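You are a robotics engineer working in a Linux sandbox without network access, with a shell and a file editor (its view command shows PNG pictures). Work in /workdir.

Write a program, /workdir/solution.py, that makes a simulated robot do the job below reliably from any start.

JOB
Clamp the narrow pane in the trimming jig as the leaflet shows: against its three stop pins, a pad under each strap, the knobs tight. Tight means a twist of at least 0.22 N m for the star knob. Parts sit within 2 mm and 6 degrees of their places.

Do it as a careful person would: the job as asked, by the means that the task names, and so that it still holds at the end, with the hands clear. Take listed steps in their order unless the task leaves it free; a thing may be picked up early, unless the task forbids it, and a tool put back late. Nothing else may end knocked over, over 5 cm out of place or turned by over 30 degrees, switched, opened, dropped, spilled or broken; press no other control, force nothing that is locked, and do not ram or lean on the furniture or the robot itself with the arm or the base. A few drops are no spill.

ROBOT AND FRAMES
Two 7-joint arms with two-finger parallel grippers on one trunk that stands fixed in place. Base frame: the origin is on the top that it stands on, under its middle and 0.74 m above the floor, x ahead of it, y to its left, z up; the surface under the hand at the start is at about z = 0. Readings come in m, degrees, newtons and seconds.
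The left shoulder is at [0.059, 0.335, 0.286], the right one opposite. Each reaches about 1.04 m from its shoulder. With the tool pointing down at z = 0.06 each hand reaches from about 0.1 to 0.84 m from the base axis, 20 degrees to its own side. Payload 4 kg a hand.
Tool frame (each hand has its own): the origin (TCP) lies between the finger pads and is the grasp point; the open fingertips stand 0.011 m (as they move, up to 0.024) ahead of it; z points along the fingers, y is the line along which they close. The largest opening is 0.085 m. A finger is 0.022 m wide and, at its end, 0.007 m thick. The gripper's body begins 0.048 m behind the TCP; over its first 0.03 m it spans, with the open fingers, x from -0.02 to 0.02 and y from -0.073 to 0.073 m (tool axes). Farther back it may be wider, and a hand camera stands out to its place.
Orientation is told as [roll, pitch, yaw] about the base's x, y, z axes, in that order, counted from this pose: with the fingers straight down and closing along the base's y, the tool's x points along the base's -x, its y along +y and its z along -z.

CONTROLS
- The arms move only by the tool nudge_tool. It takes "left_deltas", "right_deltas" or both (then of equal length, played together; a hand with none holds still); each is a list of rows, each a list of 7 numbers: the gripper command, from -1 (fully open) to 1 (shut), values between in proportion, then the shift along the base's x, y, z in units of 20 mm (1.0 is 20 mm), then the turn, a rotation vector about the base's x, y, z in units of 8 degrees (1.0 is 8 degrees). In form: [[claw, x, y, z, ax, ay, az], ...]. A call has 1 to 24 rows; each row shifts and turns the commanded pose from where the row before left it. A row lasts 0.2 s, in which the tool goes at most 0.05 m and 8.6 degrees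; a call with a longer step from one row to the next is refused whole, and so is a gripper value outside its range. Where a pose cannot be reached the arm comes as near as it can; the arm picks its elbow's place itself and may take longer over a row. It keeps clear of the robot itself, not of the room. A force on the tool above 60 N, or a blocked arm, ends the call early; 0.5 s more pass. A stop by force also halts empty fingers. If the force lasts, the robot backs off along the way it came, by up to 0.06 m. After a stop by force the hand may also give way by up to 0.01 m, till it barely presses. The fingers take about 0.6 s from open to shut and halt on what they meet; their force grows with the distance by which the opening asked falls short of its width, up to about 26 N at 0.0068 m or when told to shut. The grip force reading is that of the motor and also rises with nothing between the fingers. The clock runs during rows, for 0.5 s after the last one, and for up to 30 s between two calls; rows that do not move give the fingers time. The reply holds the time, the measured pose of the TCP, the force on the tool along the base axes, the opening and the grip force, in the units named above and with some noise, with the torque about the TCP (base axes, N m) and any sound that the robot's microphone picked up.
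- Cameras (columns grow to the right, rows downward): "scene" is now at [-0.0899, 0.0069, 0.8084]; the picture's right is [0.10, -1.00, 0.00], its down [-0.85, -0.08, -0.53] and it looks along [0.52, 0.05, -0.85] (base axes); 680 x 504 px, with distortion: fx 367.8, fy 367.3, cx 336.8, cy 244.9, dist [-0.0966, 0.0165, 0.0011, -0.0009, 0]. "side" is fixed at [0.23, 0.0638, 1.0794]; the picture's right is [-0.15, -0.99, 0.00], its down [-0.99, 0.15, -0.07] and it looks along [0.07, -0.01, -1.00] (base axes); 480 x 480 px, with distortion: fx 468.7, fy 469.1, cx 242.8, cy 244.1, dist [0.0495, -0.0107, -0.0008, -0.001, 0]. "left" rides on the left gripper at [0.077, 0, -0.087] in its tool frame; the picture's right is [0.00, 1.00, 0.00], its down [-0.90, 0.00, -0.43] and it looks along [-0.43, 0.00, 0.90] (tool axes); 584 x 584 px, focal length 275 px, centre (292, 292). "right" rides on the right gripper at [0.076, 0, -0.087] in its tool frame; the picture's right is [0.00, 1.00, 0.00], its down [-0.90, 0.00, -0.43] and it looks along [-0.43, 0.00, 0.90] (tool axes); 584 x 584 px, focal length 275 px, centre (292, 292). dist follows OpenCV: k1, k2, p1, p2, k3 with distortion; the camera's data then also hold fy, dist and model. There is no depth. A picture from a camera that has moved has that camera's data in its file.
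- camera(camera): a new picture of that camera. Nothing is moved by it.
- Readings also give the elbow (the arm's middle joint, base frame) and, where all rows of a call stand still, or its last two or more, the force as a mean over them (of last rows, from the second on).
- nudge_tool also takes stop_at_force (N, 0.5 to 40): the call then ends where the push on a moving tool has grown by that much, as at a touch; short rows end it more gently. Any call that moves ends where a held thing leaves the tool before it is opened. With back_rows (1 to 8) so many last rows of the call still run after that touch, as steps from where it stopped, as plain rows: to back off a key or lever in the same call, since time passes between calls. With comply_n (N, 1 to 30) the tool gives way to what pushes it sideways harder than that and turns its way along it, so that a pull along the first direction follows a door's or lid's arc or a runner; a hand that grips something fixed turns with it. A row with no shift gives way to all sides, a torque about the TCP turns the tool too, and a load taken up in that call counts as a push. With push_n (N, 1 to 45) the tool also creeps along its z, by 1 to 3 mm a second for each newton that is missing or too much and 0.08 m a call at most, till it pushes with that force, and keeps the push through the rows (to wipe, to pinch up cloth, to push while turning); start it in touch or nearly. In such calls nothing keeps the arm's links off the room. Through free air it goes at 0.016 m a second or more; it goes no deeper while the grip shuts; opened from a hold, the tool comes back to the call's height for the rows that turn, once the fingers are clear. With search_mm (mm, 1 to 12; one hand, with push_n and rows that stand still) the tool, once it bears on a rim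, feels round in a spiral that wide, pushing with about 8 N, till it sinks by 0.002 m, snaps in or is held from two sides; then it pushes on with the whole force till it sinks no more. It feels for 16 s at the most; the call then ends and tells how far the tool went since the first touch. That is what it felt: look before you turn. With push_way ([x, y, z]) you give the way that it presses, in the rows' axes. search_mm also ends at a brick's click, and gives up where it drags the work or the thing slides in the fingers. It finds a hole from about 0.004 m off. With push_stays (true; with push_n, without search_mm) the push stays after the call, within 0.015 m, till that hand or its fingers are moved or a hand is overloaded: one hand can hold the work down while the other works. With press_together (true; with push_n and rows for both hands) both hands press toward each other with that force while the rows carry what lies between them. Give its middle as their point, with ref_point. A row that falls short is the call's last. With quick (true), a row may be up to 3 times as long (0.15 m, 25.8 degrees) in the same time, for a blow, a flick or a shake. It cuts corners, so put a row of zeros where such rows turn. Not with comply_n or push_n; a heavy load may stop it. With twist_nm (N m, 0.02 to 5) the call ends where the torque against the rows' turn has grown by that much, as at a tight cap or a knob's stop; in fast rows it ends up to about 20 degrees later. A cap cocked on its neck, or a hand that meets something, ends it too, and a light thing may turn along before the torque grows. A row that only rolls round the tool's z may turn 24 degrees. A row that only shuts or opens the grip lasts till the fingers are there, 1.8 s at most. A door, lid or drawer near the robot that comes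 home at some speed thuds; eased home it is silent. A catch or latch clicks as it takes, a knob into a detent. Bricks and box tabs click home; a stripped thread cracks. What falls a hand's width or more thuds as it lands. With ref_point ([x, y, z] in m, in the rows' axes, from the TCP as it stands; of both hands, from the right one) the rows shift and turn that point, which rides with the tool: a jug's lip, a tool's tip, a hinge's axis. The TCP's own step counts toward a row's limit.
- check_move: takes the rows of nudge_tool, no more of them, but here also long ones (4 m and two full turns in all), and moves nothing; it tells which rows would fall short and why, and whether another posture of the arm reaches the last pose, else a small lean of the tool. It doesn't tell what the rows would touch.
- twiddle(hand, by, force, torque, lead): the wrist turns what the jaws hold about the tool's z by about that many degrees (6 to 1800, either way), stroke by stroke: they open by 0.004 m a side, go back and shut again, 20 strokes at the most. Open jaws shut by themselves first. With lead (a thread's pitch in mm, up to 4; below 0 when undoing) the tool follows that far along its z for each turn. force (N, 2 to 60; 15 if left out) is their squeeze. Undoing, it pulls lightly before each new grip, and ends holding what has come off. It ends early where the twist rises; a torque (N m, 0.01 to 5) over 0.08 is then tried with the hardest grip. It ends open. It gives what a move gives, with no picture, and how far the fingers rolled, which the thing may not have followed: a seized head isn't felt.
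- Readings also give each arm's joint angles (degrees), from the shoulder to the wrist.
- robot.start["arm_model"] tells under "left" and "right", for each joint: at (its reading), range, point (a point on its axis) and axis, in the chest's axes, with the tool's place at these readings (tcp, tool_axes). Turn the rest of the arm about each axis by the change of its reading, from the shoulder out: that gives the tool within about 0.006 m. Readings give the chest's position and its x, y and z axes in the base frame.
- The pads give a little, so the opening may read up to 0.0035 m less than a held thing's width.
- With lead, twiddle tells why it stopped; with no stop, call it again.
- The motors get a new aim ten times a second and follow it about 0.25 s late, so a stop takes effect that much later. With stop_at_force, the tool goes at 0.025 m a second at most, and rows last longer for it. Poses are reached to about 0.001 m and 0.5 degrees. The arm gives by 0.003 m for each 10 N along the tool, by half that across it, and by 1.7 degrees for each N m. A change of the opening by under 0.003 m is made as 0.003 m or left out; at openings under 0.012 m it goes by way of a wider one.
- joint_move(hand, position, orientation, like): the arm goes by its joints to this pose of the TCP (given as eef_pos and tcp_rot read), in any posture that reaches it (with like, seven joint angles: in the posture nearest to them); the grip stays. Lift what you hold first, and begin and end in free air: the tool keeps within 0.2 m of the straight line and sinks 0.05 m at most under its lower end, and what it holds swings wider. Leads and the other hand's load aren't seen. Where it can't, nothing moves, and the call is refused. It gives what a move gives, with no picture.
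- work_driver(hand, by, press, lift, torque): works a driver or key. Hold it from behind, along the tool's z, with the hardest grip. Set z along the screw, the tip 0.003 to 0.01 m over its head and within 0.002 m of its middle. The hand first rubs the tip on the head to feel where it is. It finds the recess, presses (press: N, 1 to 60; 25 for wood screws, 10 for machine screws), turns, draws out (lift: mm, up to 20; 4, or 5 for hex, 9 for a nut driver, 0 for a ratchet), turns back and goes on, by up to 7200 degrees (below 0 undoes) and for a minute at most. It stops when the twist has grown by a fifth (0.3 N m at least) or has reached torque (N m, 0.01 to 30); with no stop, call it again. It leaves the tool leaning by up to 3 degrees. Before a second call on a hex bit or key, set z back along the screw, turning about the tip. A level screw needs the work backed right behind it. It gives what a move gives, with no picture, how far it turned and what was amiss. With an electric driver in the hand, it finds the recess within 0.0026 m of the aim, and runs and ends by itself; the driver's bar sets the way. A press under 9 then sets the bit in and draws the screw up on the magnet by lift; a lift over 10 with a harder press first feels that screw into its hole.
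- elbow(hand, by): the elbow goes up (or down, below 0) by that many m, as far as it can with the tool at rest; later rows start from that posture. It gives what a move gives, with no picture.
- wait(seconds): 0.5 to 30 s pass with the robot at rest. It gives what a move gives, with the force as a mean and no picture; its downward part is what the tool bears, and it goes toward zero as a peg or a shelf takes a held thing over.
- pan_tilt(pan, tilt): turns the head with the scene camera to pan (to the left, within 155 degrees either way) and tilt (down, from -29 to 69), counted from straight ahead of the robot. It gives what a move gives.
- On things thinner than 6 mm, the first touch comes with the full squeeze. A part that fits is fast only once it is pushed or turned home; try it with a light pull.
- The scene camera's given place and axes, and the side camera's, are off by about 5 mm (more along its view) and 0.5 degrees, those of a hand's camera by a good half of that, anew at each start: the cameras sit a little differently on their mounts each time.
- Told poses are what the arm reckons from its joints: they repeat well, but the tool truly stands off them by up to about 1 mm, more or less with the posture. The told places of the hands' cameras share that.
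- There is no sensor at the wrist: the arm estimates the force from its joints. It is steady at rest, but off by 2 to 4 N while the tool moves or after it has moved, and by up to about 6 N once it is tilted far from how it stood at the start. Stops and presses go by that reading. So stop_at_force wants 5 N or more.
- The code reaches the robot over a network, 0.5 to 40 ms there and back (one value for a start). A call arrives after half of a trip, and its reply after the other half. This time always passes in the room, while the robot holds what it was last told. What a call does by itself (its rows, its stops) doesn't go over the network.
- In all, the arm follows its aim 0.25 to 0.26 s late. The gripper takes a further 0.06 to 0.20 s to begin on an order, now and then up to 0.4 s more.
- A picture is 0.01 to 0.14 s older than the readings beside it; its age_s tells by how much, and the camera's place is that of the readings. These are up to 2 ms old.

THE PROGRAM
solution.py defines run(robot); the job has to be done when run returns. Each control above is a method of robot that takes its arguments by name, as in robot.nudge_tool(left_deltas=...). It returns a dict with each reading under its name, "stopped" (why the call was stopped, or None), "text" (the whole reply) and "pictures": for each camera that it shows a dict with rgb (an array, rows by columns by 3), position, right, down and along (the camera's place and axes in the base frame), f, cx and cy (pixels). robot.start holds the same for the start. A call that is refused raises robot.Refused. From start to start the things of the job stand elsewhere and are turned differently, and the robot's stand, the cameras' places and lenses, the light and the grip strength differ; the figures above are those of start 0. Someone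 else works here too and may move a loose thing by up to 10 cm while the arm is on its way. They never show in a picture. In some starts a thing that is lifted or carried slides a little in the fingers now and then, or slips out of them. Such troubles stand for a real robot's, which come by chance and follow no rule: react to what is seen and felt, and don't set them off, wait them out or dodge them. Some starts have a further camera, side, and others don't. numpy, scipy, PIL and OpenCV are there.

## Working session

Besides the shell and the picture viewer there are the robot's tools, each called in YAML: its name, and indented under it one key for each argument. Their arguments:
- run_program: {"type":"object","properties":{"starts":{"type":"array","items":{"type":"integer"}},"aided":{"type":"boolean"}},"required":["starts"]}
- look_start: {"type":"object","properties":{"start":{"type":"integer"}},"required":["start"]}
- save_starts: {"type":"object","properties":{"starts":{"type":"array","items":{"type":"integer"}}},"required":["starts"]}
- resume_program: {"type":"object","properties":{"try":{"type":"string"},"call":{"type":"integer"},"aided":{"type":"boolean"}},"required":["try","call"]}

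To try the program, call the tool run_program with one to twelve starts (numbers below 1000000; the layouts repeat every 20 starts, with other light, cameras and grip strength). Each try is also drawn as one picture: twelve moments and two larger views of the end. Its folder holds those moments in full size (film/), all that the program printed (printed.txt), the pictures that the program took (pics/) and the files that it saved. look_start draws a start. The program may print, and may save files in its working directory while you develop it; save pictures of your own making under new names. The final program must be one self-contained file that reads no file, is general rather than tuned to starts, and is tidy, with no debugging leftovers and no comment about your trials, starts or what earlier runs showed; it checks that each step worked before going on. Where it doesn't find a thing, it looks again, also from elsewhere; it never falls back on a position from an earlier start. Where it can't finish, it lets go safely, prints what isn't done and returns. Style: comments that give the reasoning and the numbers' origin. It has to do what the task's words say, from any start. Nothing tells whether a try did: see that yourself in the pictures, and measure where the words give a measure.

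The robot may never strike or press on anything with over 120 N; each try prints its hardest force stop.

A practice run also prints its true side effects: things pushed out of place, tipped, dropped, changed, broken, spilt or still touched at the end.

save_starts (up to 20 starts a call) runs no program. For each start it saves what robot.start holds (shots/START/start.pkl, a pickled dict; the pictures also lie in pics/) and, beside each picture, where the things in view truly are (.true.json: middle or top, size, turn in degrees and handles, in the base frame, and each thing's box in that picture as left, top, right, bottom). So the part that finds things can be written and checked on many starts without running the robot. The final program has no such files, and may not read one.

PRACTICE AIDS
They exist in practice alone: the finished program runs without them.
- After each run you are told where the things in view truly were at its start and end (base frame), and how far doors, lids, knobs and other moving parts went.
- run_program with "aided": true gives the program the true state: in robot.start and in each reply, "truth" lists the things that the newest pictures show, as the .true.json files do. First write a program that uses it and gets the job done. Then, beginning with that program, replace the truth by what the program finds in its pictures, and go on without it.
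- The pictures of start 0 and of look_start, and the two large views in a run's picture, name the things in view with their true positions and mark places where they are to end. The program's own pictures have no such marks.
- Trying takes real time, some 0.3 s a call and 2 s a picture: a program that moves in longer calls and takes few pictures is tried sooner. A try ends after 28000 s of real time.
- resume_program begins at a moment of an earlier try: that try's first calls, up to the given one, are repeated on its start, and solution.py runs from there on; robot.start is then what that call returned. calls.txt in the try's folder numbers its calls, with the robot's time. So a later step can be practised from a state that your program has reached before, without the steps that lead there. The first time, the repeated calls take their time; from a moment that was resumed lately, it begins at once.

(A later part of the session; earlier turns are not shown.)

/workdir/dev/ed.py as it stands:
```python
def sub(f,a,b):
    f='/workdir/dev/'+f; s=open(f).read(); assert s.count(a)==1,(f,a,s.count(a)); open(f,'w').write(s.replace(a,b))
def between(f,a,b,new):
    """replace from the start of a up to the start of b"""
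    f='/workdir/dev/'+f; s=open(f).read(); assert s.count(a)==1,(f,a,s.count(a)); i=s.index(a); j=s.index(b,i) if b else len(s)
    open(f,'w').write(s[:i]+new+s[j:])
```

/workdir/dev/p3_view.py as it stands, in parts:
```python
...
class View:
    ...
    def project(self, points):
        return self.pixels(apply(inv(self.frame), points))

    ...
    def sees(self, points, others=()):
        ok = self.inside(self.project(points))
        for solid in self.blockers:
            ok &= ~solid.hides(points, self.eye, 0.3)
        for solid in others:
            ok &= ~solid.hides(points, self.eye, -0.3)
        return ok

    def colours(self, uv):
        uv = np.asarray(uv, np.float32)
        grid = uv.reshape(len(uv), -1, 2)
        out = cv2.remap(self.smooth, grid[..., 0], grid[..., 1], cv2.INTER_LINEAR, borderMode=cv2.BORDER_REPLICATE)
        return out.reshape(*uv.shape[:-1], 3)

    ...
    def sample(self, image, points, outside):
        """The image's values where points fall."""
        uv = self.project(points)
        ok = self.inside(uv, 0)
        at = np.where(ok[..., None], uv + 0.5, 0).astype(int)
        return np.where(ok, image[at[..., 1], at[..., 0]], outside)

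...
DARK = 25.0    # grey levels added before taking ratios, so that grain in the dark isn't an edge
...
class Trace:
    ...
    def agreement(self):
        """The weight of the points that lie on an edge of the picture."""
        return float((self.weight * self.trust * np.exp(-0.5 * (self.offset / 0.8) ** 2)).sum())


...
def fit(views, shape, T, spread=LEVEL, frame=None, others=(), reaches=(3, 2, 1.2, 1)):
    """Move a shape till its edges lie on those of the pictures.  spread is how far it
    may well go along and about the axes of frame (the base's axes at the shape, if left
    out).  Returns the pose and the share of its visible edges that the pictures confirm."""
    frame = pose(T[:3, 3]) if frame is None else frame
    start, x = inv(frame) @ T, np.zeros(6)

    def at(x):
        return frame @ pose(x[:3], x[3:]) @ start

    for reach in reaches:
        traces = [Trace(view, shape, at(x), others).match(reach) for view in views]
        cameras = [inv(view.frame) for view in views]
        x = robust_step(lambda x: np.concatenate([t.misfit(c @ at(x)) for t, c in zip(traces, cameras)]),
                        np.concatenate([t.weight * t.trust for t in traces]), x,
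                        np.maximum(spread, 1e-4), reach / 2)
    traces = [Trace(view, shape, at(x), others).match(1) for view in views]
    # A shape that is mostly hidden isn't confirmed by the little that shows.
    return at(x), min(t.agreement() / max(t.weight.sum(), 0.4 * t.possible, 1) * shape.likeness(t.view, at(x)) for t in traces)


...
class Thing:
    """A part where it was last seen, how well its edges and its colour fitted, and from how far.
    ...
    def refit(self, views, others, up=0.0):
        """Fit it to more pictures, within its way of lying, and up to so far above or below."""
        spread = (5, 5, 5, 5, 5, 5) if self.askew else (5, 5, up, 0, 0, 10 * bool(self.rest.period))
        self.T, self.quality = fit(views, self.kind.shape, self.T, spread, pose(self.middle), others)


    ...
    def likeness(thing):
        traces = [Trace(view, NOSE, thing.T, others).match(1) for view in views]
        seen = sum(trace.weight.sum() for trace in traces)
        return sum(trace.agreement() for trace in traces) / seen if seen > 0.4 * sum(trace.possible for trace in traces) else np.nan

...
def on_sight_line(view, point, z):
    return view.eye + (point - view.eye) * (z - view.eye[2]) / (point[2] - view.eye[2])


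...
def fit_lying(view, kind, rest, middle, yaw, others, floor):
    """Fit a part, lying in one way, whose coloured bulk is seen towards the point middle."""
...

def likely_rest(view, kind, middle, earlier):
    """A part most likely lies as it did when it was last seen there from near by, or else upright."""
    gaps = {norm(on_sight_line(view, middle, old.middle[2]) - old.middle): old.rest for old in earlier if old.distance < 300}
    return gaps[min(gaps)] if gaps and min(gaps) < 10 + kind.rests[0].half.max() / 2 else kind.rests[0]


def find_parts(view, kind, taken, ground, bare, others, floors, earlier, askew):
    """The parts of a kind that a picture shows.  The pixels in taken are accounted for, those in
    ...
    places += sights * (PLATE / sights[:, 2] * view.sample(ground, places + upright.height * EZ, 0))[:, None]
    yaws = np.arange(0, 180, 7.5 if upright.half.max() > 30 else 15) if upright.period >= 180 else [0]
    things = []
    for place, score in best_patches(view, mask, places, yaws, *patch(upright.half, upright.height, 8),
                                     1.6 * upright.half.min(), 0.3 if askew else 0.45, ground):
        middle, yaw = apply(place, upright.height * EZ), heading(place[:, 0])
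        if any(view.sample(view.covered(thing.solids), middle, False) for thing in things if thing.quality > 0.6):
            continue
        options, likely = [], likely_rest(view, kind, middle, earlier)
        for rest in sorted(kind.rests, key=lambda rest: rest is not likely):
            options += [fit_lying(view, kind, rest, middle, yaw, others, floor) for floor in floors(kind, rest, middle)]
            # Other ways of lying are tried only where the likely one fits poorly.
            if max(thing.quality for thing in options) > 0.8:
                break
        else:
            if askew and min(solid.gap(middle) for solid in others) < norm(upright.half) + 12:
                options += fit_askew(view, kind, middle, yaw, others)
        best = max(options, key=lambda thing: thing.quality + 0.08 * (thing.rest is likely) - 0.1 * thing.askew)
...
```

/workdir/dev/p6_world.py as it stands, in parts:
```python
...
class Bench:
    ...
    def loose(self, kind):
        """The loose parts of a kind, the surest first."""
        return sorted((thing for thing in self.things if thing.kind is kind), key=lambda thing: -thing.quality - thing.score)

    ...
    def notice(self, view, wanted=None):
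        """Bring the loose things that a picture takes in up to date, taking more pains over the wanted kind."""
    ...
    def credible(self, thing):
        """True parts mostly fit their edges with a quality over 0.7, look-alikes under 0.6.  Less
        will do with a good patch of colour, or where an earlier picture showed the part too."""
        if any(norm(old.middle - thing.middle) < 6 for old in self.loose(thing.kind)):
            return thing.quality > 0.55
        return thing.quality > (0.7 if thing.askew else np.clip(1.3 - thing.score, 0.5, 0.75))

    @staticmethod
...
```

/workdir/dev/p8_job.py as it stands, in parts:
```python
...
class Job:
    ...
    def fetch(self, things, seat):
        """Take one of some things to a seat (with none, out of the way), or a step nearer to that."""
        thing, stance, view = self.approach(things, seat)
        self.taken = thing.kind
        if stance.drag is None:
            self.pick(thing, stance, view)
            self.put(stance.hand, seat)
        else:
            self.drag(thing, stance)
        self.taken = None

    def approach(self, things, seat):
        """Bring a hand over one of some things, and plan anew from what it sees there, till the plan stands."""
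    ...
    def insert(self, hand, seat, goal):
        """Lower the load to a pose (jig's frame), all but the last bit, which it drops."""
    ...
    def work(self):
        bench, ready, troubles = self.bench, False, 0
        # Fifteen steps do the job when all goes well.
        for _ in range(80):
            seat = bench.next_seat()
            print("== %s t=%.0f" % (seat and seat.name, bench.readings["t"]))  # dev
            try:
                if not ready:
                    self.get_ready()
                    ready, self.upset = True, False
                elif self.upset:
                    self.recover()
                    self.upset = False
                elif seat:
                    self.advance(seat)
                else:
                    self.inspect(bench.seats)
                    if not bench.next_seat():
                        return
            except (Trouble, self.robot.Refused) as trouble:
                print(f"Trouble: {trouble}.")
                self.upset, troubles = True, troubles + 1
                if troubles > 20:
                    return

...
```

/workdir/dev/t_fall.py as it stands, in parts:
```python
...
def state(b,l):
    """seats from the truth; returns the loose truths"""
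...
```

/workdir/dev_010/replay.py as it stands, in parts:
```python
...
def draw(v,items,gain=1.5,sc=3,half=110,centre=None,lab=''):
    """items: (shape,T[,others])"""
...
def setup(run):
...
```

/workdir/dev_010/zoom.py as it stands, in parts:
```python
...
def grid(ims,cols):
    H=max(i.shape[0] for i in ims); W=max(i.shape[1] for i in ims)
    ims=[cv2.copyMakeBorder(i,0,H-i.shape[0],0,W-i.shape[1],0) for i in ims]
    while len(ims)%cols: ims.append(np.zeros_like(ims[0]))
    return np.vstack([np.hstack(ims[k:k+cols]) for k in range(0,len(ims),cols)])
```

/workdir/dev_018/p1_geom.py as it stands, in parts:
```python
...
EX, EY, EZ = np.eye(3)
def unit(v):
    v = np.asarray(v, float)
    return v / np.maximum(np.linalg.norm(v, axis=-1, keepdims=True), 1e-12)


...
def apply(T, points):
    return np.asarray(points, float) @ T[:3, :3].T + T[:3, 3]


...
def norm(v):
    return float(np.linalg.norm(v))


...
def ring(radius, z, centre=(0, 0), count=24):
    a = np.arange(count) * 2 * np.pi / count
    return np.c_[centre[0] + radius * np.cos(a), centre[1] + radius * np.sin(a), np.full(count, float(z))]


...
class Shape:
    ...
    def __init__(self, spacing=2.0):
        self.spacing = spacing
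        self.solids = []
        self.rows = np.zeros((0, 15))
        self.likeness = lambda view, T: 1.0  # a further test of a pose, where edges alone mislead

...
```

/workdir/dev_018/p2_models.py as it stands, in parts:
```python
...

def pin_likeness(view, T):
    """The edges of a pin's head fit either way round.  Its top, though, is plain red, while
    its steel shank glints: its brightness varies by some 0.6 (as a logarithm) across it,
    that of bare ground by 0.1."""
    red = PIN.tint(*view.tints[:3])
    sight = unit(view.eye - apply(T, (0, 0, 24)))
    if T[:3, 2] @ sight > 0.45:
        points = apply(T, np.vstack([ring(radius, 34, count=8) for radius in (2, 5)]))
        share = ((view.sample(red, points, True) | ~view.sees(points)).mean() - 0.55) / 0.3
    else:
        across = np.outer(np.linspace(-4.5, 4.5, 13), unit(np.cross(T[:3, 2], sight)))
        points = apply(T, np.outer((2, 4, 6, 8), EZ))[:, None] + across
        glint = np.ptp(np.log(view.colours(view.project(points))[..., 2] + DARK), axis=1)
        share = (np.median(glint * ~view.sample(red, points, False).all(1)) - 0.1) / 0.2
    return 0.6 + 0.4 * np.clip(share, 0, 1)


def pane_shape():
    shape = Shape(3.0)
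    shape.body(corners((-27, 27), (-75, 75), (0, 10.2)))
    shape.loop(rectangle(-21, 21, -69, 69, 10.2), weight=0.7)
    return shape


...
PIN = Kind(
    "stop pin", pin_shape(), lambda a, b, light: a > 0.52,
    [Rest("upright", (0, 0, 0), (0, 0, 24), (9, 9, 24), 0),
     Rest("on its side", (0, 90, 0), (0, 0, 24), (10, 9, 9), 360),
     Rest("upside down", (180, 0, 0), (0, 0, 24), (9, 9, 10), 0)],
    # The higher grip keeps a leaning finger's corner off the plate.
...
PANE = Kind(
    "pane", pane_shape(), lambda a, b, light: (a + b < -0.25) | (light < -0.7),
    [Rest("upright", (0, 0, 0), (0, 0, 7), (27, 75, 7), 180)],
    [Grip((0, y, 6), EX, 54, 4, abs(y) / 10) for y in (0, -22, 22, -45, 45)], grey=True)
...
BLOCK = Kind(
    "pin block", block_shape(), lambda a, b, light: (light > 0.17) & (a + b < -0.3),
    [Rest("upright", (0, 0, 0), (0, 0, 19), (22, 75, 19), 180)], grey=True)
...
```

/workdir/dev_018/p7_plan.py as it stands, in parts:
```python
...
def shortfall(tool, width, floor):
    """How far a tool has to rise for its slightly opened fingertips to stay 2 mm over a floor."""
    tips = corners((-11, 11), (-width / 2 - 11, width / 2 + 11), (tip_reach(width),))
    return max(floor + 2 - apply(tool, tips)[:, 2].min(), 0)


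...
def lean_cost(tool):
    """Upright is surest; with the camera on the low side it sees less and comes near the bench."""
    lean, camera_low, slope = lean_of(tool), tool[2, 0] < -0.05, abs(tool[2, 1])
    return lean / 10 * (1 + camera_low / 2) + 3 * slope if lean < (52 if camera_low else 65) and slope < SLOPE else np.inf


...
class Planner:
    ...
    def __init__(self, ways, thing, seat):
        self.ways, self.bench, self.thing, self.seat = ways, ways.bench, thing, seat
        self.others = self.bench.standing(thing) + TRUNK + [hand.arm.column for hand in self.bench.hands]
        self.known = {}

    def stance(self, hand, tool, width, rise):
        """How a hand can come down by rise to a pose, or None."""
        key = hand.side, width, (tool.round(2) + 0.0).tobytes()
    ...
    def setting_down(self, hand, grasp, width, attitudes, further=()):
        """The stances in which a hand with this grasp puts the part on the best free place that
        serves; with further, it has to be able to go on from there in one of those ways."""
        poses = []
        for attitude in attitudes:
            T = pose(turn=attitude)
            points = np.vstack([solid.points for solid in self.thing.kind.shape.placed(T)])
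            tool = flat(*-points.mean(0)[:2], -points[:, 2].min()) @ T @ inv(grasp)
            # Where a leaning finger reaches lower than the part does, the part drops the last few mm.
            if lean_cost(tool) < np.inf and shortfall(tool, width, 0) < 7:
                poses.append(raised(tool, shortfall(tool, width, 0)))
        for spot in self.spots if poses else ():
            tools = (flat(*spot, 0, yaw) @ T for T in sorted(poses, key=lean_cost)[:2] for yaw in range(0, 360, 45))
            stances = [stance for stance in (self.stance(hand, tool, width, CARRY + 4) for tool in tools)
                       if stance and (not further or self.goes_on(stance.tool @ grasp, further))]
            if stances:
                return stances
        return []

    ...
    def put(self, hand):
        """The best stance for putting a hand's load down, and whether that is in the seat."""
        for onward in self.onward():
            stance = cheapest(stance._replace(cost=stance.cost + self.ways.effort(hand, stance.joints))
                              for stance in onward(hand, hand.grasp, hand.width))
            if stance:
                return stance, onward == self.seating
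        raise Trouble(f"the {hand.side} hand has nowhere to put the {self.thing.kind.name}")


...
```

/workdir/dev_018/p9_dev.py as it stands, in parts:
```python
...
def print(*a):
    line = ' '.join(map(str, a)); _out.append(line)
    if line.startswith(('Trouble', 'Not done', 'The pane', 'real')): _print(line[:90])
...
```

View /tmp/a.png

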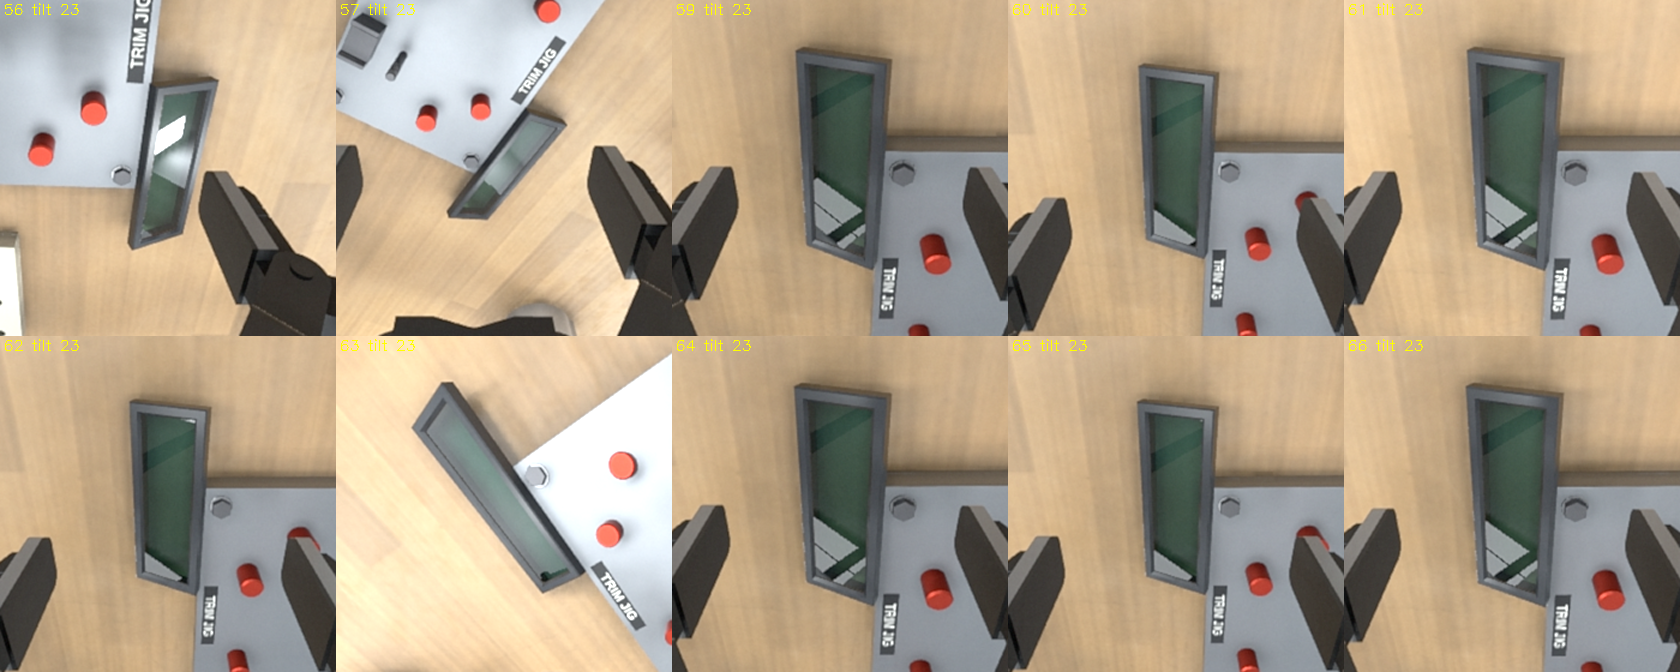

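View /workdir/pics/m.png

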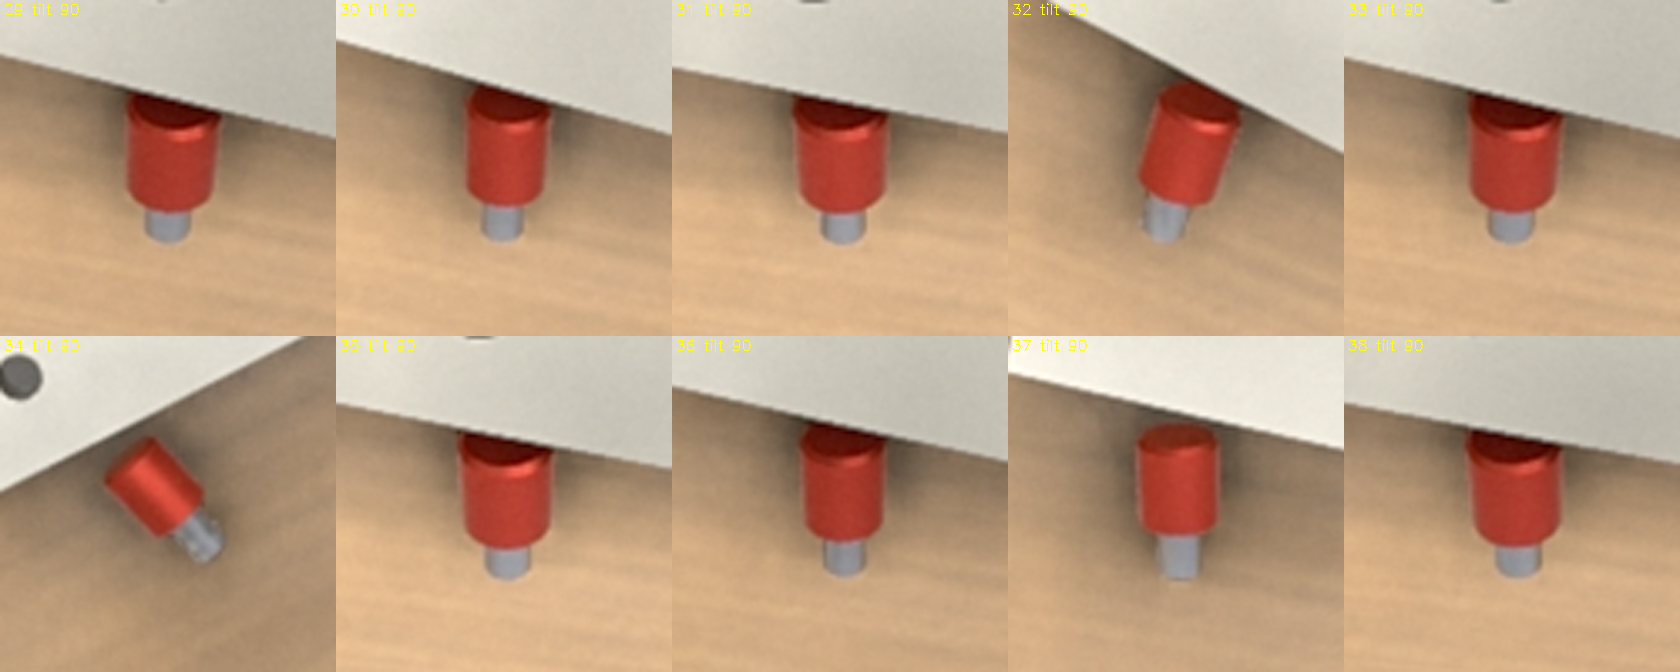

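```bash
cd /workdir && cat dev/t_dbg.py; python3 dev/t_dbg.py 020_start1029:59:pane 020_start1029:60:pane 020_start1024:53:pane
```

```text
import sys; sys.argv=sys.argv[:1]+['none']+sys.argv[1:]; __name__='x'; exec(open('/workdir/dev/t_fall.py').read())
ims=[]
_bp=best_patches
def best_patches(view,mask,*a,**k):
    r=_bp(view,mask,*a,**k)
    if CUR[0]:
        im=np.ascontiguousarray((0.5*view.rgb[:,:,::-1]+120*mask[...,None]).clip(0,255).astype('u1'))
        for T,s in r:
            p=view.project(apply(T,[(-K.rests[0].half[0],-K.rests[0].half[1],K.rests[0].height),(-K.rests[0].half[0],K.rests[0].half[1],K.rests[0].height),(K.rests[0].half[0],K.rests[0].half[1],K.rests[0].height),(K.rests[0].half[0],-K.rests[0].half[1],K.rests[0].height)])).astype(np.int32)
            cv2.polylines(im,[p],True,(0,0,255)); cv2.putText(im,'%.2f'%s,tuple(p[0].tolist()),0,0.4,(0,255,255))
        ims.append(im)
    return r
_fp=find_parts; CUR=[0]
def find_parts(view,kind,*a):
    CUR[0]=kind is K; r=_fp(view,kind,*a)
    if CUR[0]:
        for t in r: print('  ',t.rest.name,t.askew,t.middle.round(),'%.0f'%angle_between(t.T[:3,2],EZ),round(t.score,2),round(t.quality,2))
        ims.append(draw(view,[(kind.shape,t.T) for t in r],centre=(292,292),half=292,sc=1))
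    return r
for a in sys.argv[2:]:
    run,i,k=a.split(':'); K={'pin':PIN,'pane':PANE,'pad':PAD,'strap':STRAP,'knob':KNOB}[k]
    L,job,b=setup(run); i=int(i); state(b,L['log'][i]); v=at(b,i); print(a); b.notice(v,K)
cv2.imwrite('/workdir/pics/m.png',grid(ims[0::2]+ims[1::2],len(ims)//2))
020_start1029:59:pane
   upright True [255. 108.  16.] 25 0.81 0.67
   upright False [412. 268.   7.] 0 0.41 0.4
   upright False [417. 205.   7.] 0 0.34 0.29
      things: 
020_start1029:60:pane
   upright True [255. 108.  15.] 25 0.83 0.76
      things: pin block [406. 270.  19.] 0.55/0.86; pane ASKEW [255. 108.  15.] 0.83/0.76
020_start1024:53:pane
   upright False [337. 176.   7.] 0 0.79 0.71
      things: pin block [404. 270.  19.] 0.72/0.80; pane [337. 176.   7.] 0.79/0.71
```

View /workdir/pics/m.png

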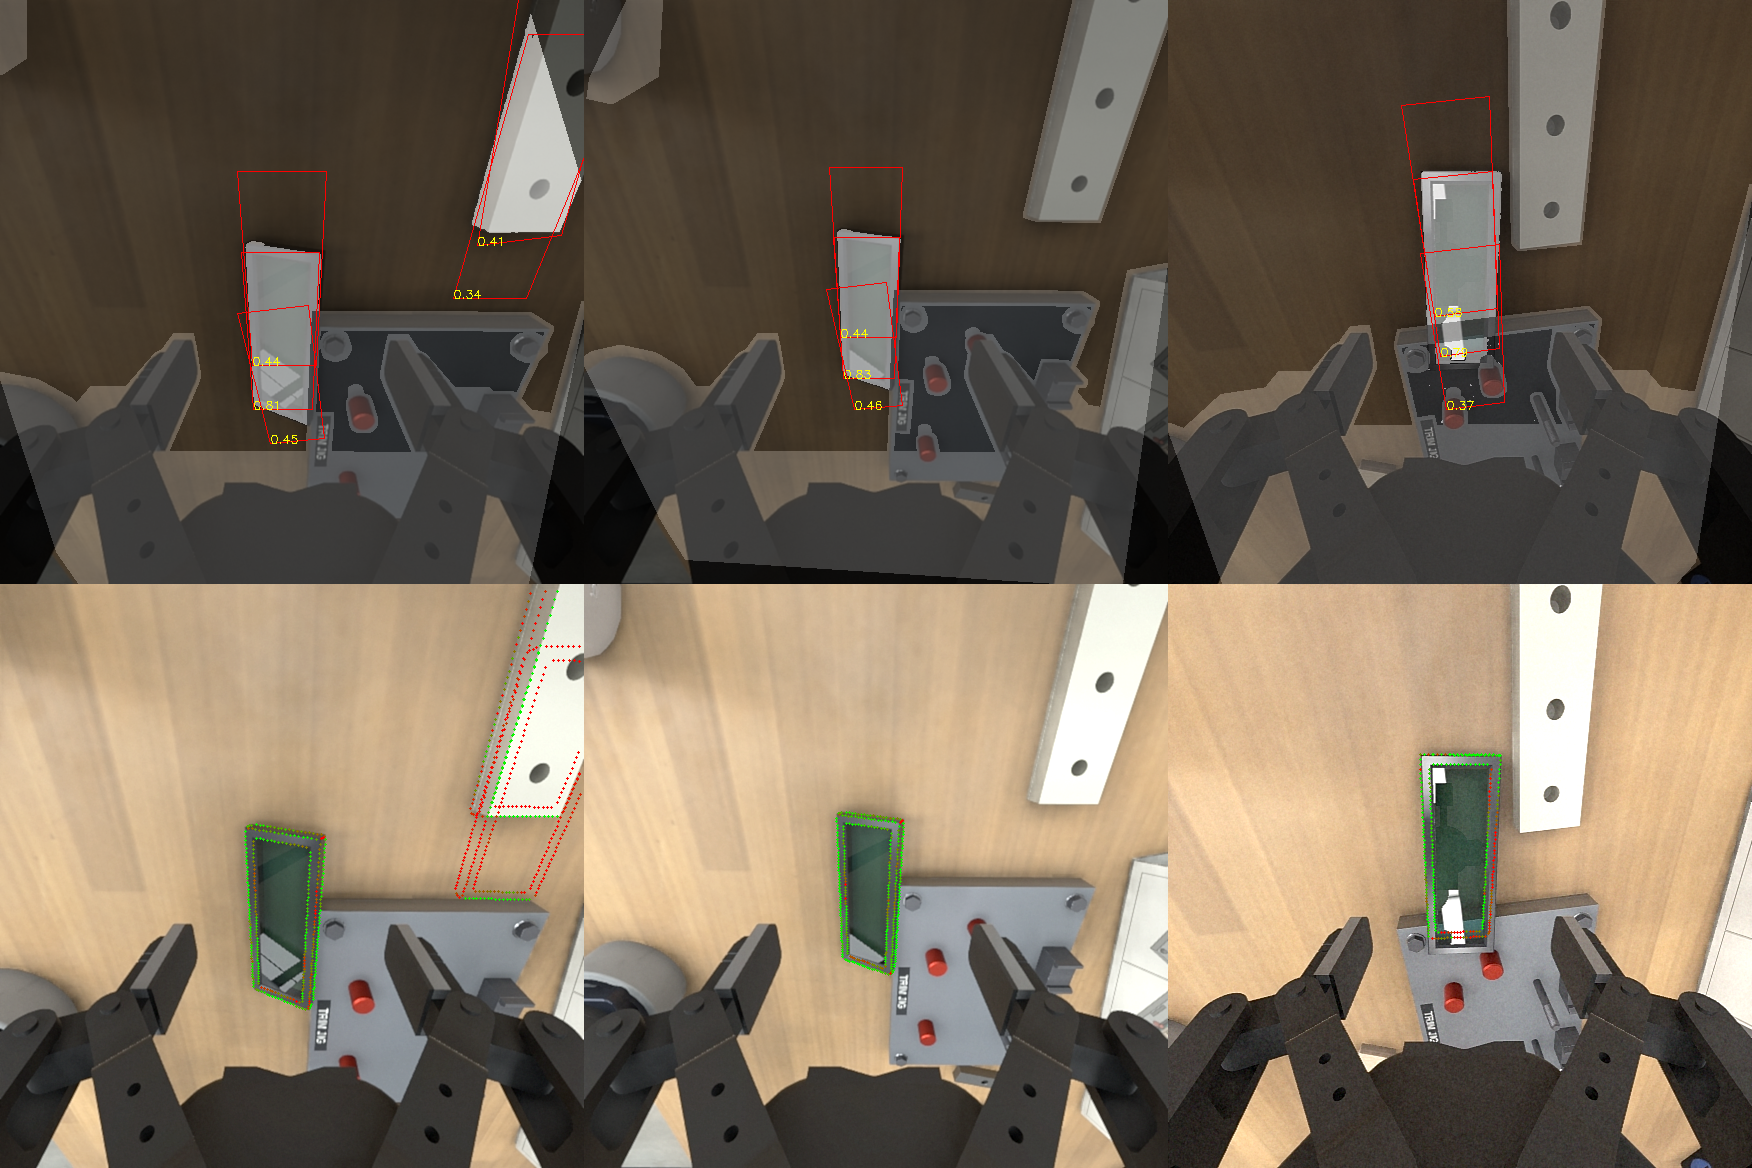

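```bash
cd /workdir && python3 - <<'E'
import sys; sys.path.insert(0,'dev')
from ed import *
between('p3_view.py','def likely_rest(','def find_parts(','''def seen_before(view, middle, earlier):
    """Of some things, the one that was seen from near by on the sight line to a point, if any was."""
    gaps = {old: norm(on_sight_line(view, middle, old.middle[2]) - old.middle) - old.rest.half.max() / 2
            for old in earlier if old.distance < 300}
    return min((old for old in gaps if gaps[old] < 10), key=gaps.get, default=None)


''')
sub('p3_view.py','''        options, likely = [], likely_rest(view, kind, middle, earlier)
''','''        # It most likely lies as it did before, or else upright.
        old = seen_before(view, middle, earlier)
        options, likely = [], old.rest if old else upright
        if old and old.askew:
            options.append(Thing(kind, likely, old.T, 0.0, norm(old.middle - view.eye), True))
            options[0].refit([view], others)
''')
sub('p6_world.py','''        return thing.quality > (0.7 if thing.askew else np.clip(1.3 - thing.score, 0.5, 0.75))
''','''        return thing.quality > np.clip(1.3 - thing.score + 0.1 * thing.askew, 0.5 + 0.1 * thing.askew, 0.75 - 0.05 * thing.askew)
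''')
sub('p8_job.py','''        thing, stance, view = self.approach(things, seat)
        self.taken = thing.kind
''','''        self.taken = things[0].kind
        thing, stance, view = self.approach(things, seat)
''')
sub('p8_job.py','''        for _ in range(80):''','''        for _ in range(100):''')
sub('p8_job.py','''troubles > 20''','''troubles > 30''')
between('p2_models.py','def pin_likeness(','def pane_shape(','''def pin_likeness(view, T):
    """The edges of a pin's head fit either way round.  Its top, though, is plain red, while its
    steel shank glints or is bluer than the wood beside it: by some 0.5 (as a logarithm) in
    either case, where bare ground varies by 0.1."""
    a, b, light, _ = view.tints
    red = PIN.tint(a, b, light)
    sight = unit(view.eye - apply(T, (0, 0, 24)))
    if T[:3, 2] @ sight > 0.45:
        points = apply(T, np.vstack([ring(radius, 34, count=8) for radius in (2, 5)]))
        share = ((view.sample(red, points, True) | ~view.sees(points)).mean() - 0.55) / 0.3
    else:
        axis, side = apply(T, np.outer((2, 4, 6, 8), EZ)), unit(np.cross(T[:3, 2], sight))
        points = axis[:, None] + np.outer(np.linspace(-4.5, 4.5, 13), side)
        glint = np.ptp(np.log(view.colours(view.project(points))[..., 2] + DARK), axis=1)
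        left, middle, right = (view.sample(a + b, axis + y * side, 0) for y in (-8, 0, 8))
        contrast = np.maximum(glint, np.minimum(left, right) - middle)
        share = (np.median(contrast * ~view.sample(red, points, False).all(1)) - 0.1) / 0.2
    return 0.6 + 0.4 * np.clip(share, 0, 1)


''')
sub('p7_plan.py','''        self.known = {}

''','''        self.known = {}
        self.fall = 7  # where a leaning finger reaches lower than the part does, the part may drop so far

''')
sub('p7_plan.py','''            # Where a leaning finger reaches lower than the part does, the part drops the last few mm.
            if lean_cost(tool) < np.inf and shortfall(tool, width, 0) < 7:''','''            if lean_cost(tool) < np.inf and shortfall(tool, width, 0) < self.fall:''')
sub('p7_plan.py','''        """The best stance for putting a hand's load down, and whether that is in the seat."""
        for onward in self.onward():
''','''        """The best stance for putting a hand's load down, and whether that is in the seat.
        A load that sits deeper in the fingers than was planned may have to drop further."""
        for fall, onward in itertools.product((self.fall, 25), self.onward()):
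            self.fall = fall
''')
E
cat > /tmp/s.py <<'E'
exec(open('/workdir/dev/t_fall.py').read().split("\nif __name__")[0])
_p=print
for run,kind,idx in (('020_start1001',PIN,range(29,40)),('020_start1029',PANE,(56,57,58,59,60,61,62,63,64)),('020_start1024',PANE,(52,53)),('019_start1024',PIN,(18,19,20,22,23,24,25,26))):
  L,job,b=setup(run)
  state(b,L['log'][idx[0]])
  for i in idx:
    v=at(b,i); print=lambda *a:None; b.notice(v,kind); print=_p
    print(run,i,[(t.rest.name,t.askew,t.middle.round().tolist(),float(round(t.quality,2))) for t in b.loose(kind)])
E
python3 /tmp/s.py
```

```text
020_start1001 29 []
020_start1001 30 [('on its side', False, [391.0, 283.0, 9.0], 0.68)]
020_start1001 31 [('on its side', True, [393.0, 282.0, 11.0], 0.63)]
020_start1001 32 [('on its side', False, [391.0, 283.0, 9.0], 0.75)]
020_start1001 33 [('upright', False, [377.0, 281.0, 24.0], 0.54)]
020_start1001 34 [('on its side', False, [391.0, 284.0, 9.0], 0.71)]
020_start1001 35 []
020_start1001 36 [('on its side', False, [391.0, 284.0, 9.0], 0.55)]
020_start1001 37 [('on its side', False, [391.0, 283.0, 9.0], 0.77)]
020_start1001 38 [('on its side', True, [392.0, 282.0, 12.0], 0.59)]
020_start1001 39 [('on its side', False, [391.0, 284.0, 9.0], 0.73)]
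020_start1029 56 [('upright', True, [258.0, 108.0, 17.0], 0.67)]
020_start1029 57 []
020_start1029 58 [('upright', False, [252.0, 116.0, 7.0], 0.65)]
020_start1029 59 [('upright', True, [255.0, 108.0, 16.0], 0.67)]
020_start1029 60 [('upright', True, [255.0, 108.0, 16.0], 0.77)]
020_start1029 61 [('upright', True, [255.0, 108.0, 16.0], 0.69)]
020_start1029 62 [('upright', True, [255.0, 108.0, 15.0], 0.75)]
020_start1029 63 [('upright', True, [255.0, 110.0, 16.0], 0.73)]
020_start1029 64 [('upright', True, [255.0, 108.0, 16.0], 0.67)]
020_start1024 52 [('upright', True, [338.0, 177.0, 20.0], 0.92)]
020_start1024 53 [('upright', True, [338.0, 176.0, 19.0], 0.83)]
019_start1024 18 [('on its side', False, [398.0, 177.0, 9.0], 0.71), ('on its side', False, [420.0, 169.0, 9.0], 0.61)]
019_start1024 19 [('on its side', False, [398.0, 176.0, 9.0], 0.67), ('on its side', False, [420.0, 169.0, 9.0], 0.61)]
019_start1024 20 [('on its side', False, [419.0, 169.0, 9.0], 0.73), ('on its side', False, [397.0, 177.0, 9.0], 0.67)]
019_start1024 22 [('on its side', False, [398.0, 176.0, 9.0], 0.71), ('on its side', False, [419.0, 169.0, 9.0], 0.68)]
019_start1024 23 [('on its side', False, [420.0, 169.0, 9.0], 0.66), ('on its side', False, [400.0, 176.0, 9.0], 0.64)]
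019_start1024 24 [('on its side', False, [398.0, 177.0, 9.0], 0.81), ('on its side', False, [419.0, 169.0, 9.0], 0.75)]
019_start1024 25 [('on its side', False, [420.0, 169.0, 9.0], 0.73), ('on its side', False, [398.0, 176.0, 9.0], 0.66)]
019_start1024 26 [('on its side', False, [398.0, 177.0, 9.0], 0.84), ('on its side', False, [419.0, 169.0, 9.0], 0.77)]
```

```bash
cd /workdir && cat > /tmp/s.py <<'E'
exec(open('/workdir/dev/t_fall.py').read().split("\nif __name__")[0])
L,job,b=setup('020_start1001'); state(b,L['log'][29]); ims=[]
_p=print
for i in (29,31,33,35,36,38):
    v=at(b,i); print=lambda *a:None; b.notice(v,PIN); print=_p
    others=b.loose(BLOCK)[0].solids
    th=fit_lying(v,PIN,PIN.rests[1],np.array([391,283.5,9.]),0,others,0)
    print(i,th.middle.round(1),round(th.quality,2),round(pin_likeness(v,th.T),2), th.T[:3,2]@unit(v.eye-th.middle))
    ims.append(draw(v,[(PIN.shape,th.T,others)],centre=v.project(th.middle),half=30,sc=10,lab=str(i)))
cv2.imwrite('/tmp/a.png',grid(ims,3))
E
python3 /tmp/s.py
```

```text
29 [391.2 283.3   9. ] 0.47 0.6 0.6665824477642651
31 [391.  283.5   9. ] 0.46 0.6 0.6687570221343655
33 [391.3 283.2   9. ] 0.46 0.6 0.6688604364107702
35 [391.1 283.8   9. ] 0.48 0.6 0.6697958027523001
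36 [390.8 283.6   9. ] 0.56 0.7 0.5797151964122075
38 [390.7 283.8   9. ] 0.46 0.6 0.6683251634711936
```

View /tmp/a.png

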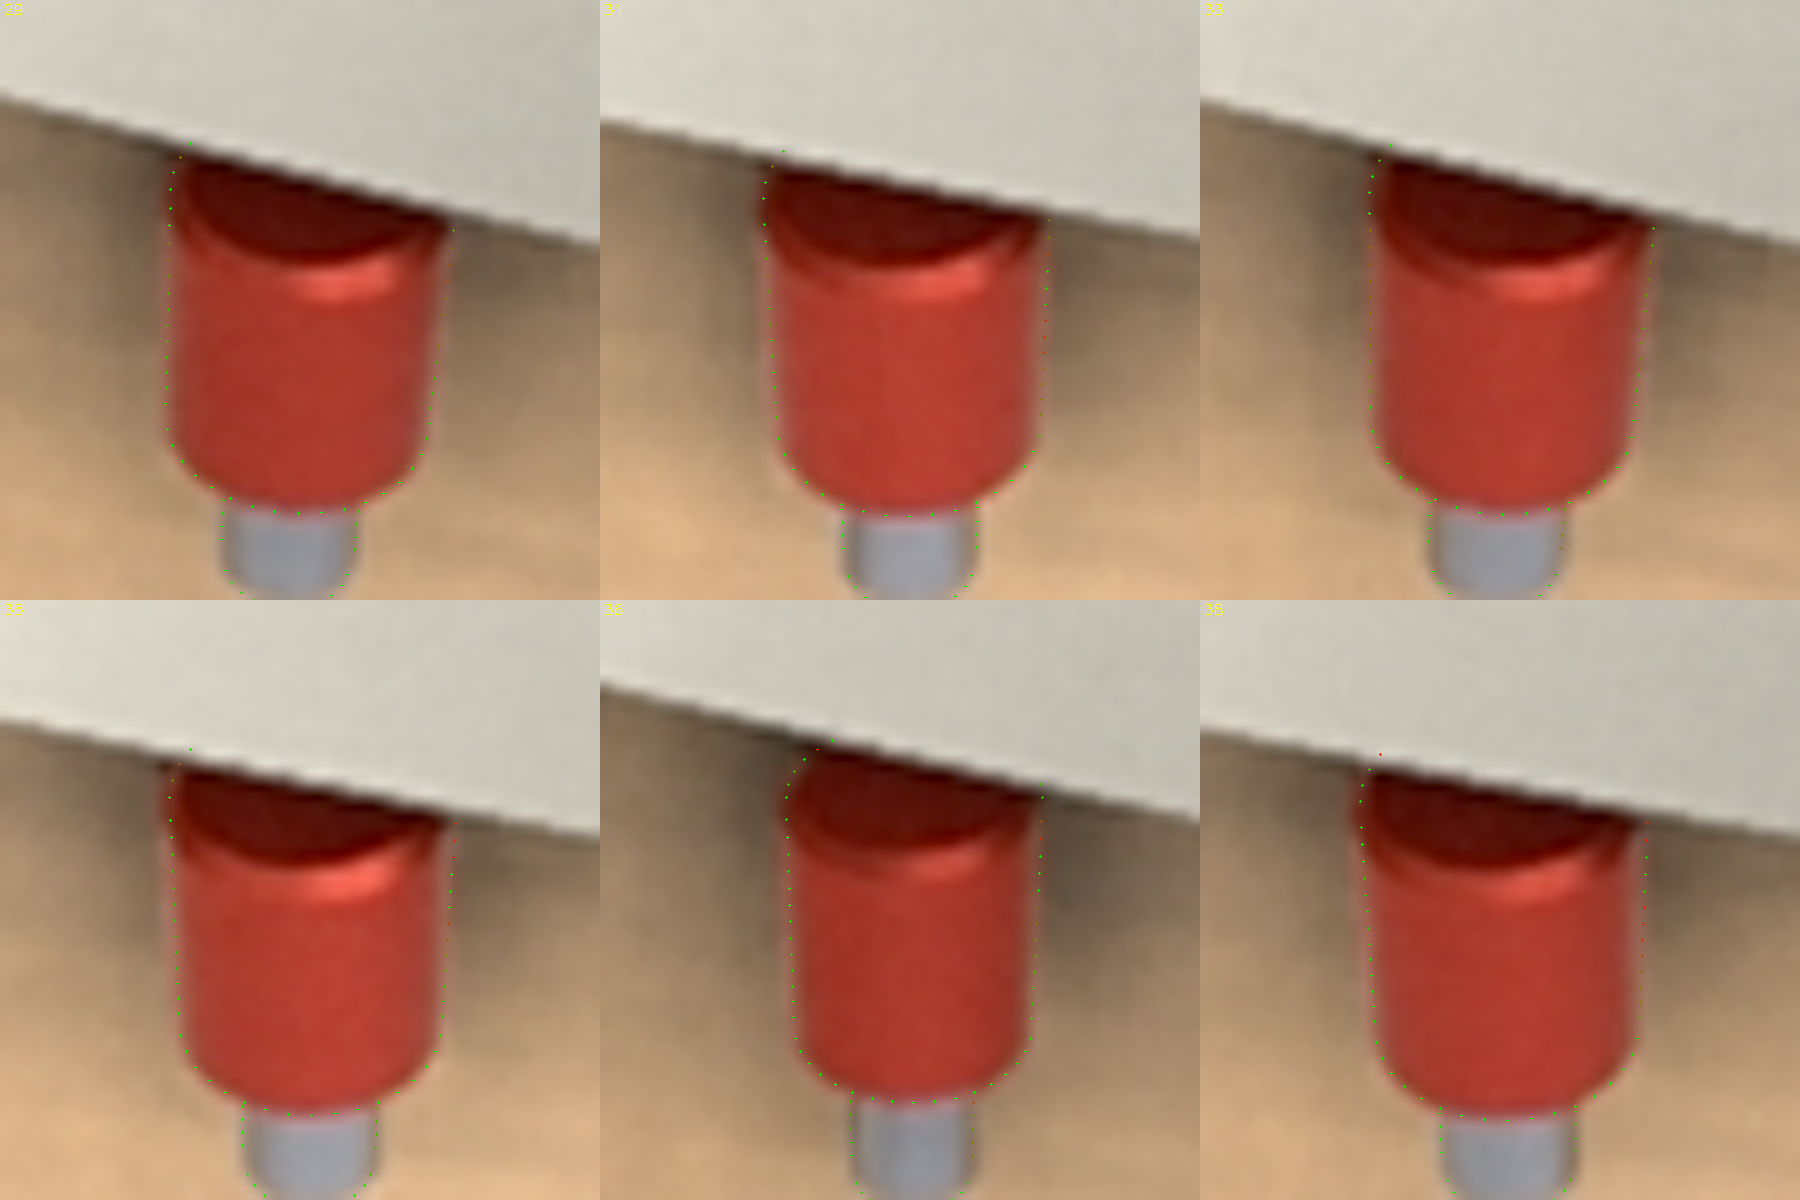

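```bash
cd /workdir && python3 - <<'E'
import sys; sys.path.insert(0,'dev')
from ed import *
old=open('dev_018/p2_models.py').read()
f=old[old.index('def pin_likeness('):old.index('def pane_shape(')].replace('(view, T):','(view, T, others):').replace('~view.sees(points)','~view.sees(points, others)')
between('p2_models.py','def pin_likeness(','def pane_shape(',f)
sub('p1_geom.py','lambda view, T: 1.0','lambda view, T, others: 1.0')
sub('p3_view.py','''    return at(x), min(t.agreement() / max(t.weight.sum(), 0.4 * t.possible, 1) * shape.likeness(t.view, at(x)) for t in traces)''',
'''    return at(x), min(t.agreement() / max(t.weight.sum(), 0.4 * t.possible, 1) * shape.likeness(t.view, at(x), others)
                      for t in traces)''')
E
cat > /tmp/s.py <<'E'
exec(open('/workdir/dev/t_fall.py').read().split("\nif __name__")[0])
_p=print
for run,kind,idx in (('020_start1001',PIN,range(29,40)),):
  L,job,b=setup(run)
  state(b,L['log'][idx[0]])
  for i in idx:
    v=at(b,i); print=lambda *a:None; b.notice(v,kind); print=_p
    print(run,i,[(t.rest.name,t.askew,t.middle.round().tolist(),float(round(t.quality,2))) for t in b.loose(kind)])
E
python3 /tmp/s.py; for s in 1001 1021 1028 1029 1032; do echo "=== $s"; grep -n 'DROP \|Trouble\|   pick \|   put ' runs/020_start$s/dev.txt | cut -c1-130 | grep -v 'DROPPED' | grep -B2 -A1 "met some\|slipped\|doesn't stay\|pad isn't\|other way"; done
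```

```text
020_start1001 29 [('on its side', False, [391.0, 283.0, 9.0], 0.68)]
020_start1001 30 [('on its side', False, [391.0, 283.0, 9.0], 0.78)]
020_start1001 31 [('on its side', False, [391.0, 283.0, 9.0], 0.73)]
020_start1001 32 [('on its side', False, [391.0, 283.0, 9.0], 0.75)]
020_start1001 33 [('on its side', False, [391.0, 283.0, 9.0], 0.65)]
020_start1001 34 [('on its side', False, [391.0, 284.0, 9.0], 0.71)]
020_start1001 35 [('on its side', False, [391.0, 284.0, 9.0], 0.76)]
020_start1001 36 [('on its side', False, [391.0, 284.0, 9.0], 0.68)]
020_start1001 37 [('on its side', False, [391.0, 283.0, 9.0], 0.77)]
020_start1001 38 [('on its side', False, [391.0, 284.0, 9.0], 0.67)]
020_start1001 39 [('on its side', False, [391.0, 284.0, 9.0], 0.73)]
=== 1001
321:   pick pane upright [200. 106.  21.] right lean 6 cost 2.7 spare 12 None
332:   put pane on the bench [ 462. -392.   24.] lean 10 cost 1.7 spare 12
334:Trouble: the pane slipped out of the right hand.
343:   pick pane upright [172.  88.  20.] right lean 4 cost 2.0 spare 12 None
354:   put pane on the bench [ 460. -390.   23.] lean 2 cost 0.5 spare 12
362:   pick pane upright [ 460. -390.    7.] right lean 0 cost 0.0 spare 12 None
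370:Trouble: the pane slipped out of the right hand.
376:   pick pane upright [ 460. -389.    7.] right lean 0 cost 0.0 spare 12 None
--
510:   put pad in left pad [305.  95.  57.] lean 0 cost 2.8 spare 5
535:   pick pad on its side [243.  87.  27.] left lean 0 cost -2.7 spare 12 [ 0. 30.  0.]
540:Trouble: the left hand met something.
551:   pick pad upright [249.  77.  31.] left lean 0 cost 0.6 spare 12 None
--
672:   put strap on the bench [484. 294.  29.] lean 30 cost 4.1 spare 12
679:   pick pad upright [302.   1.  39.] left lean 0 cost 1.1 spare 12 None
687:Trouble: the pad isn't where it seemed to be.
698:   pick pad upright [ 280. -150.   11.] left lean 0 cost 0.0 spare 12 None
709:   put pad in right pad [305.  14.  57.] lean 0 cost 2.4 spare 5
731:   pick strap upright [477. 287.  10.] left lean 0 cost 0.0 spare 12 None
741:Trouble: the strap slipped out of the left hand.
747:   pick strap upright [ 389. -185.   10.] left lean 0 cost 0.0 spare 12 None
=== 1021
124:   pick stop pin on its side [411. 205.   9.] left lean 45 cost 4.6 spare 12 None
135:   put stop pin in left stop pin [279. 115.  47.] lean 45 cost 9.5 spare 12
140:Trouble: the stop pin slipped out of the left hand.
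147:   pick stop pin on its side [366. 224.   9.] left lean 0 cost 2.8 spare 5 None
--
226:   pick stop pin on its side [294. 254.   9.] left lean 45 cost 6.1 spare 12 None
245:   put stop pin in right stop pin [261. -15.  47.] lean 45 cost 9.6 spare 12
247:Trouble: the stop pin slipped out of the left hand.
254:   pick stop pin on its side [339. 221.   9.] right lean 45 cost 7.1 spare 8 None
270:Trouble: the stop pin slipped out of the right hand.
276:   pick stop pin on its side [370. 187.   9.] right lean 0 cost -9.4 spare 12 [11.48050297 27.71638598  0.        ]
=== 1028
151:   pick stop pin on its side [346. -26.   9.] right lean 45 cost 6.7 spare 5 None
156:   pick stop pin on its side [346. -26.   9.] right lean 0 cost -5.1 spare 12 [ 27.71638598 -11.48050297   0.        ]
161:Trouble: the stop pin doesn't stay where it was seen.
169:   pick stop pin on its side [347. -26.   9.] right lean 0 cost -9.2 spare 12 [ 27.71638598 -11.48050297   0.        ]
=== 1029
210:   put stop pin on the bench [200.  18.  36.] lean 45 cost 7.7 spare 12
218:   pick stop pin upright [200.   0.  24.] right lean 0 cost 0.2 spare 12 None
227:Trouble: the stop pin slipped out of the right hand.
235:   pick stop pin on its side [232. -20.   9.] right lean 45 cost 5.8 spare 12 None
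244:Trouble: the stop pin slipped out of the right hand.
250:   pick stop pin on its side [235. -18.   9.] right lean 45 cost 5.7 spare 12 None
261:   put stop pin in right stop pin [327. -66.  48.] lean 45 cost 8.8 spare 12
281:   pick pane upright [215. 299.   7.] right lean 0 cost 0.0 spare 12 None
291:Trouble: the pane slipped out of the right hand.
297:   pick pane upright [215. 301.   7.] right lean 0 cost 0.0 spare 12 None
--
422:   pick pane upright [257. 110.   7.] right lean 0 cost 0.0 spare 12 None
427:   pick pane upright [255. 108.  16.] right lean 24 cost 4.3 spare 12 None
435:Trouble: the pane slipped out of the right hand.
444:   pick pane upright [255. 112.  17.] right lean 23 cost 4.4 spare 12 None
455:   put pane on the bench [240. 259.  27.] lean 0 cost 0.3 spare 12
460:   pick pane upright [240. 260.   7.] right lean 0 cost 0.0 spare 12 None
468:Trouble: the pane slipped out of the right hand.
477:   pick pane upright [240. 261.   7.] right lean 0 cost 0.0 spare 12 None
--
752:   put pad on the bench [300. 220.  28.] lean 0 cost 0.4 spare 12
758:   pick pad upright [359. -43.  39.] right lean 0 cost 1.1 spare 12 None
765:Trouble: the pad isn't where it seemed to be.
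776:   pick pad upright [301. 220.  11.] right lean 0 cost 0.0 spare 12 None
--
848:   pick strap upside down [200.   4.  10.] left lean 60 cost 10.2 spare 12 None
861:   pick strap upright [199.   3.  10.] left lean 0 cost 1.0 spare 12 None
869:Trouble: the strap lies the other way up than it seemed.
881:   pick strap upside down [199.   3.  10.] left lean 60 cost 10.6 spare 12 None
=== 1032
123:   pick stop pin upright [395. 280.  30.] left lean 0 cost 0.3 spare 12 None
135:   put stop pin in right stop pin [318. -49.  50.] lean 0 cost 0.3 spare 12
139:Trouble: the stop pin slipped out of the left hand.
147:   pick stop pin on its side [311. -91.  29.] left lean 30 cost 6.5 spare 12 None
155:Trouble: the stop pin slipped out of the left hand.
163:   pick stop pin on its side [312. -90.  29.] left lean 30 cost 6.5 spare 12 None
174:   put stop pin on the bench [200.  61.  30.] lean 60 cost 8.8 spare 12
177:Trouble: the stop pin slipped out of the left hand.
184:   pick stop pin on its side [162.  62.   9.] right lean 15 cost 2.5 spare 12 None
```

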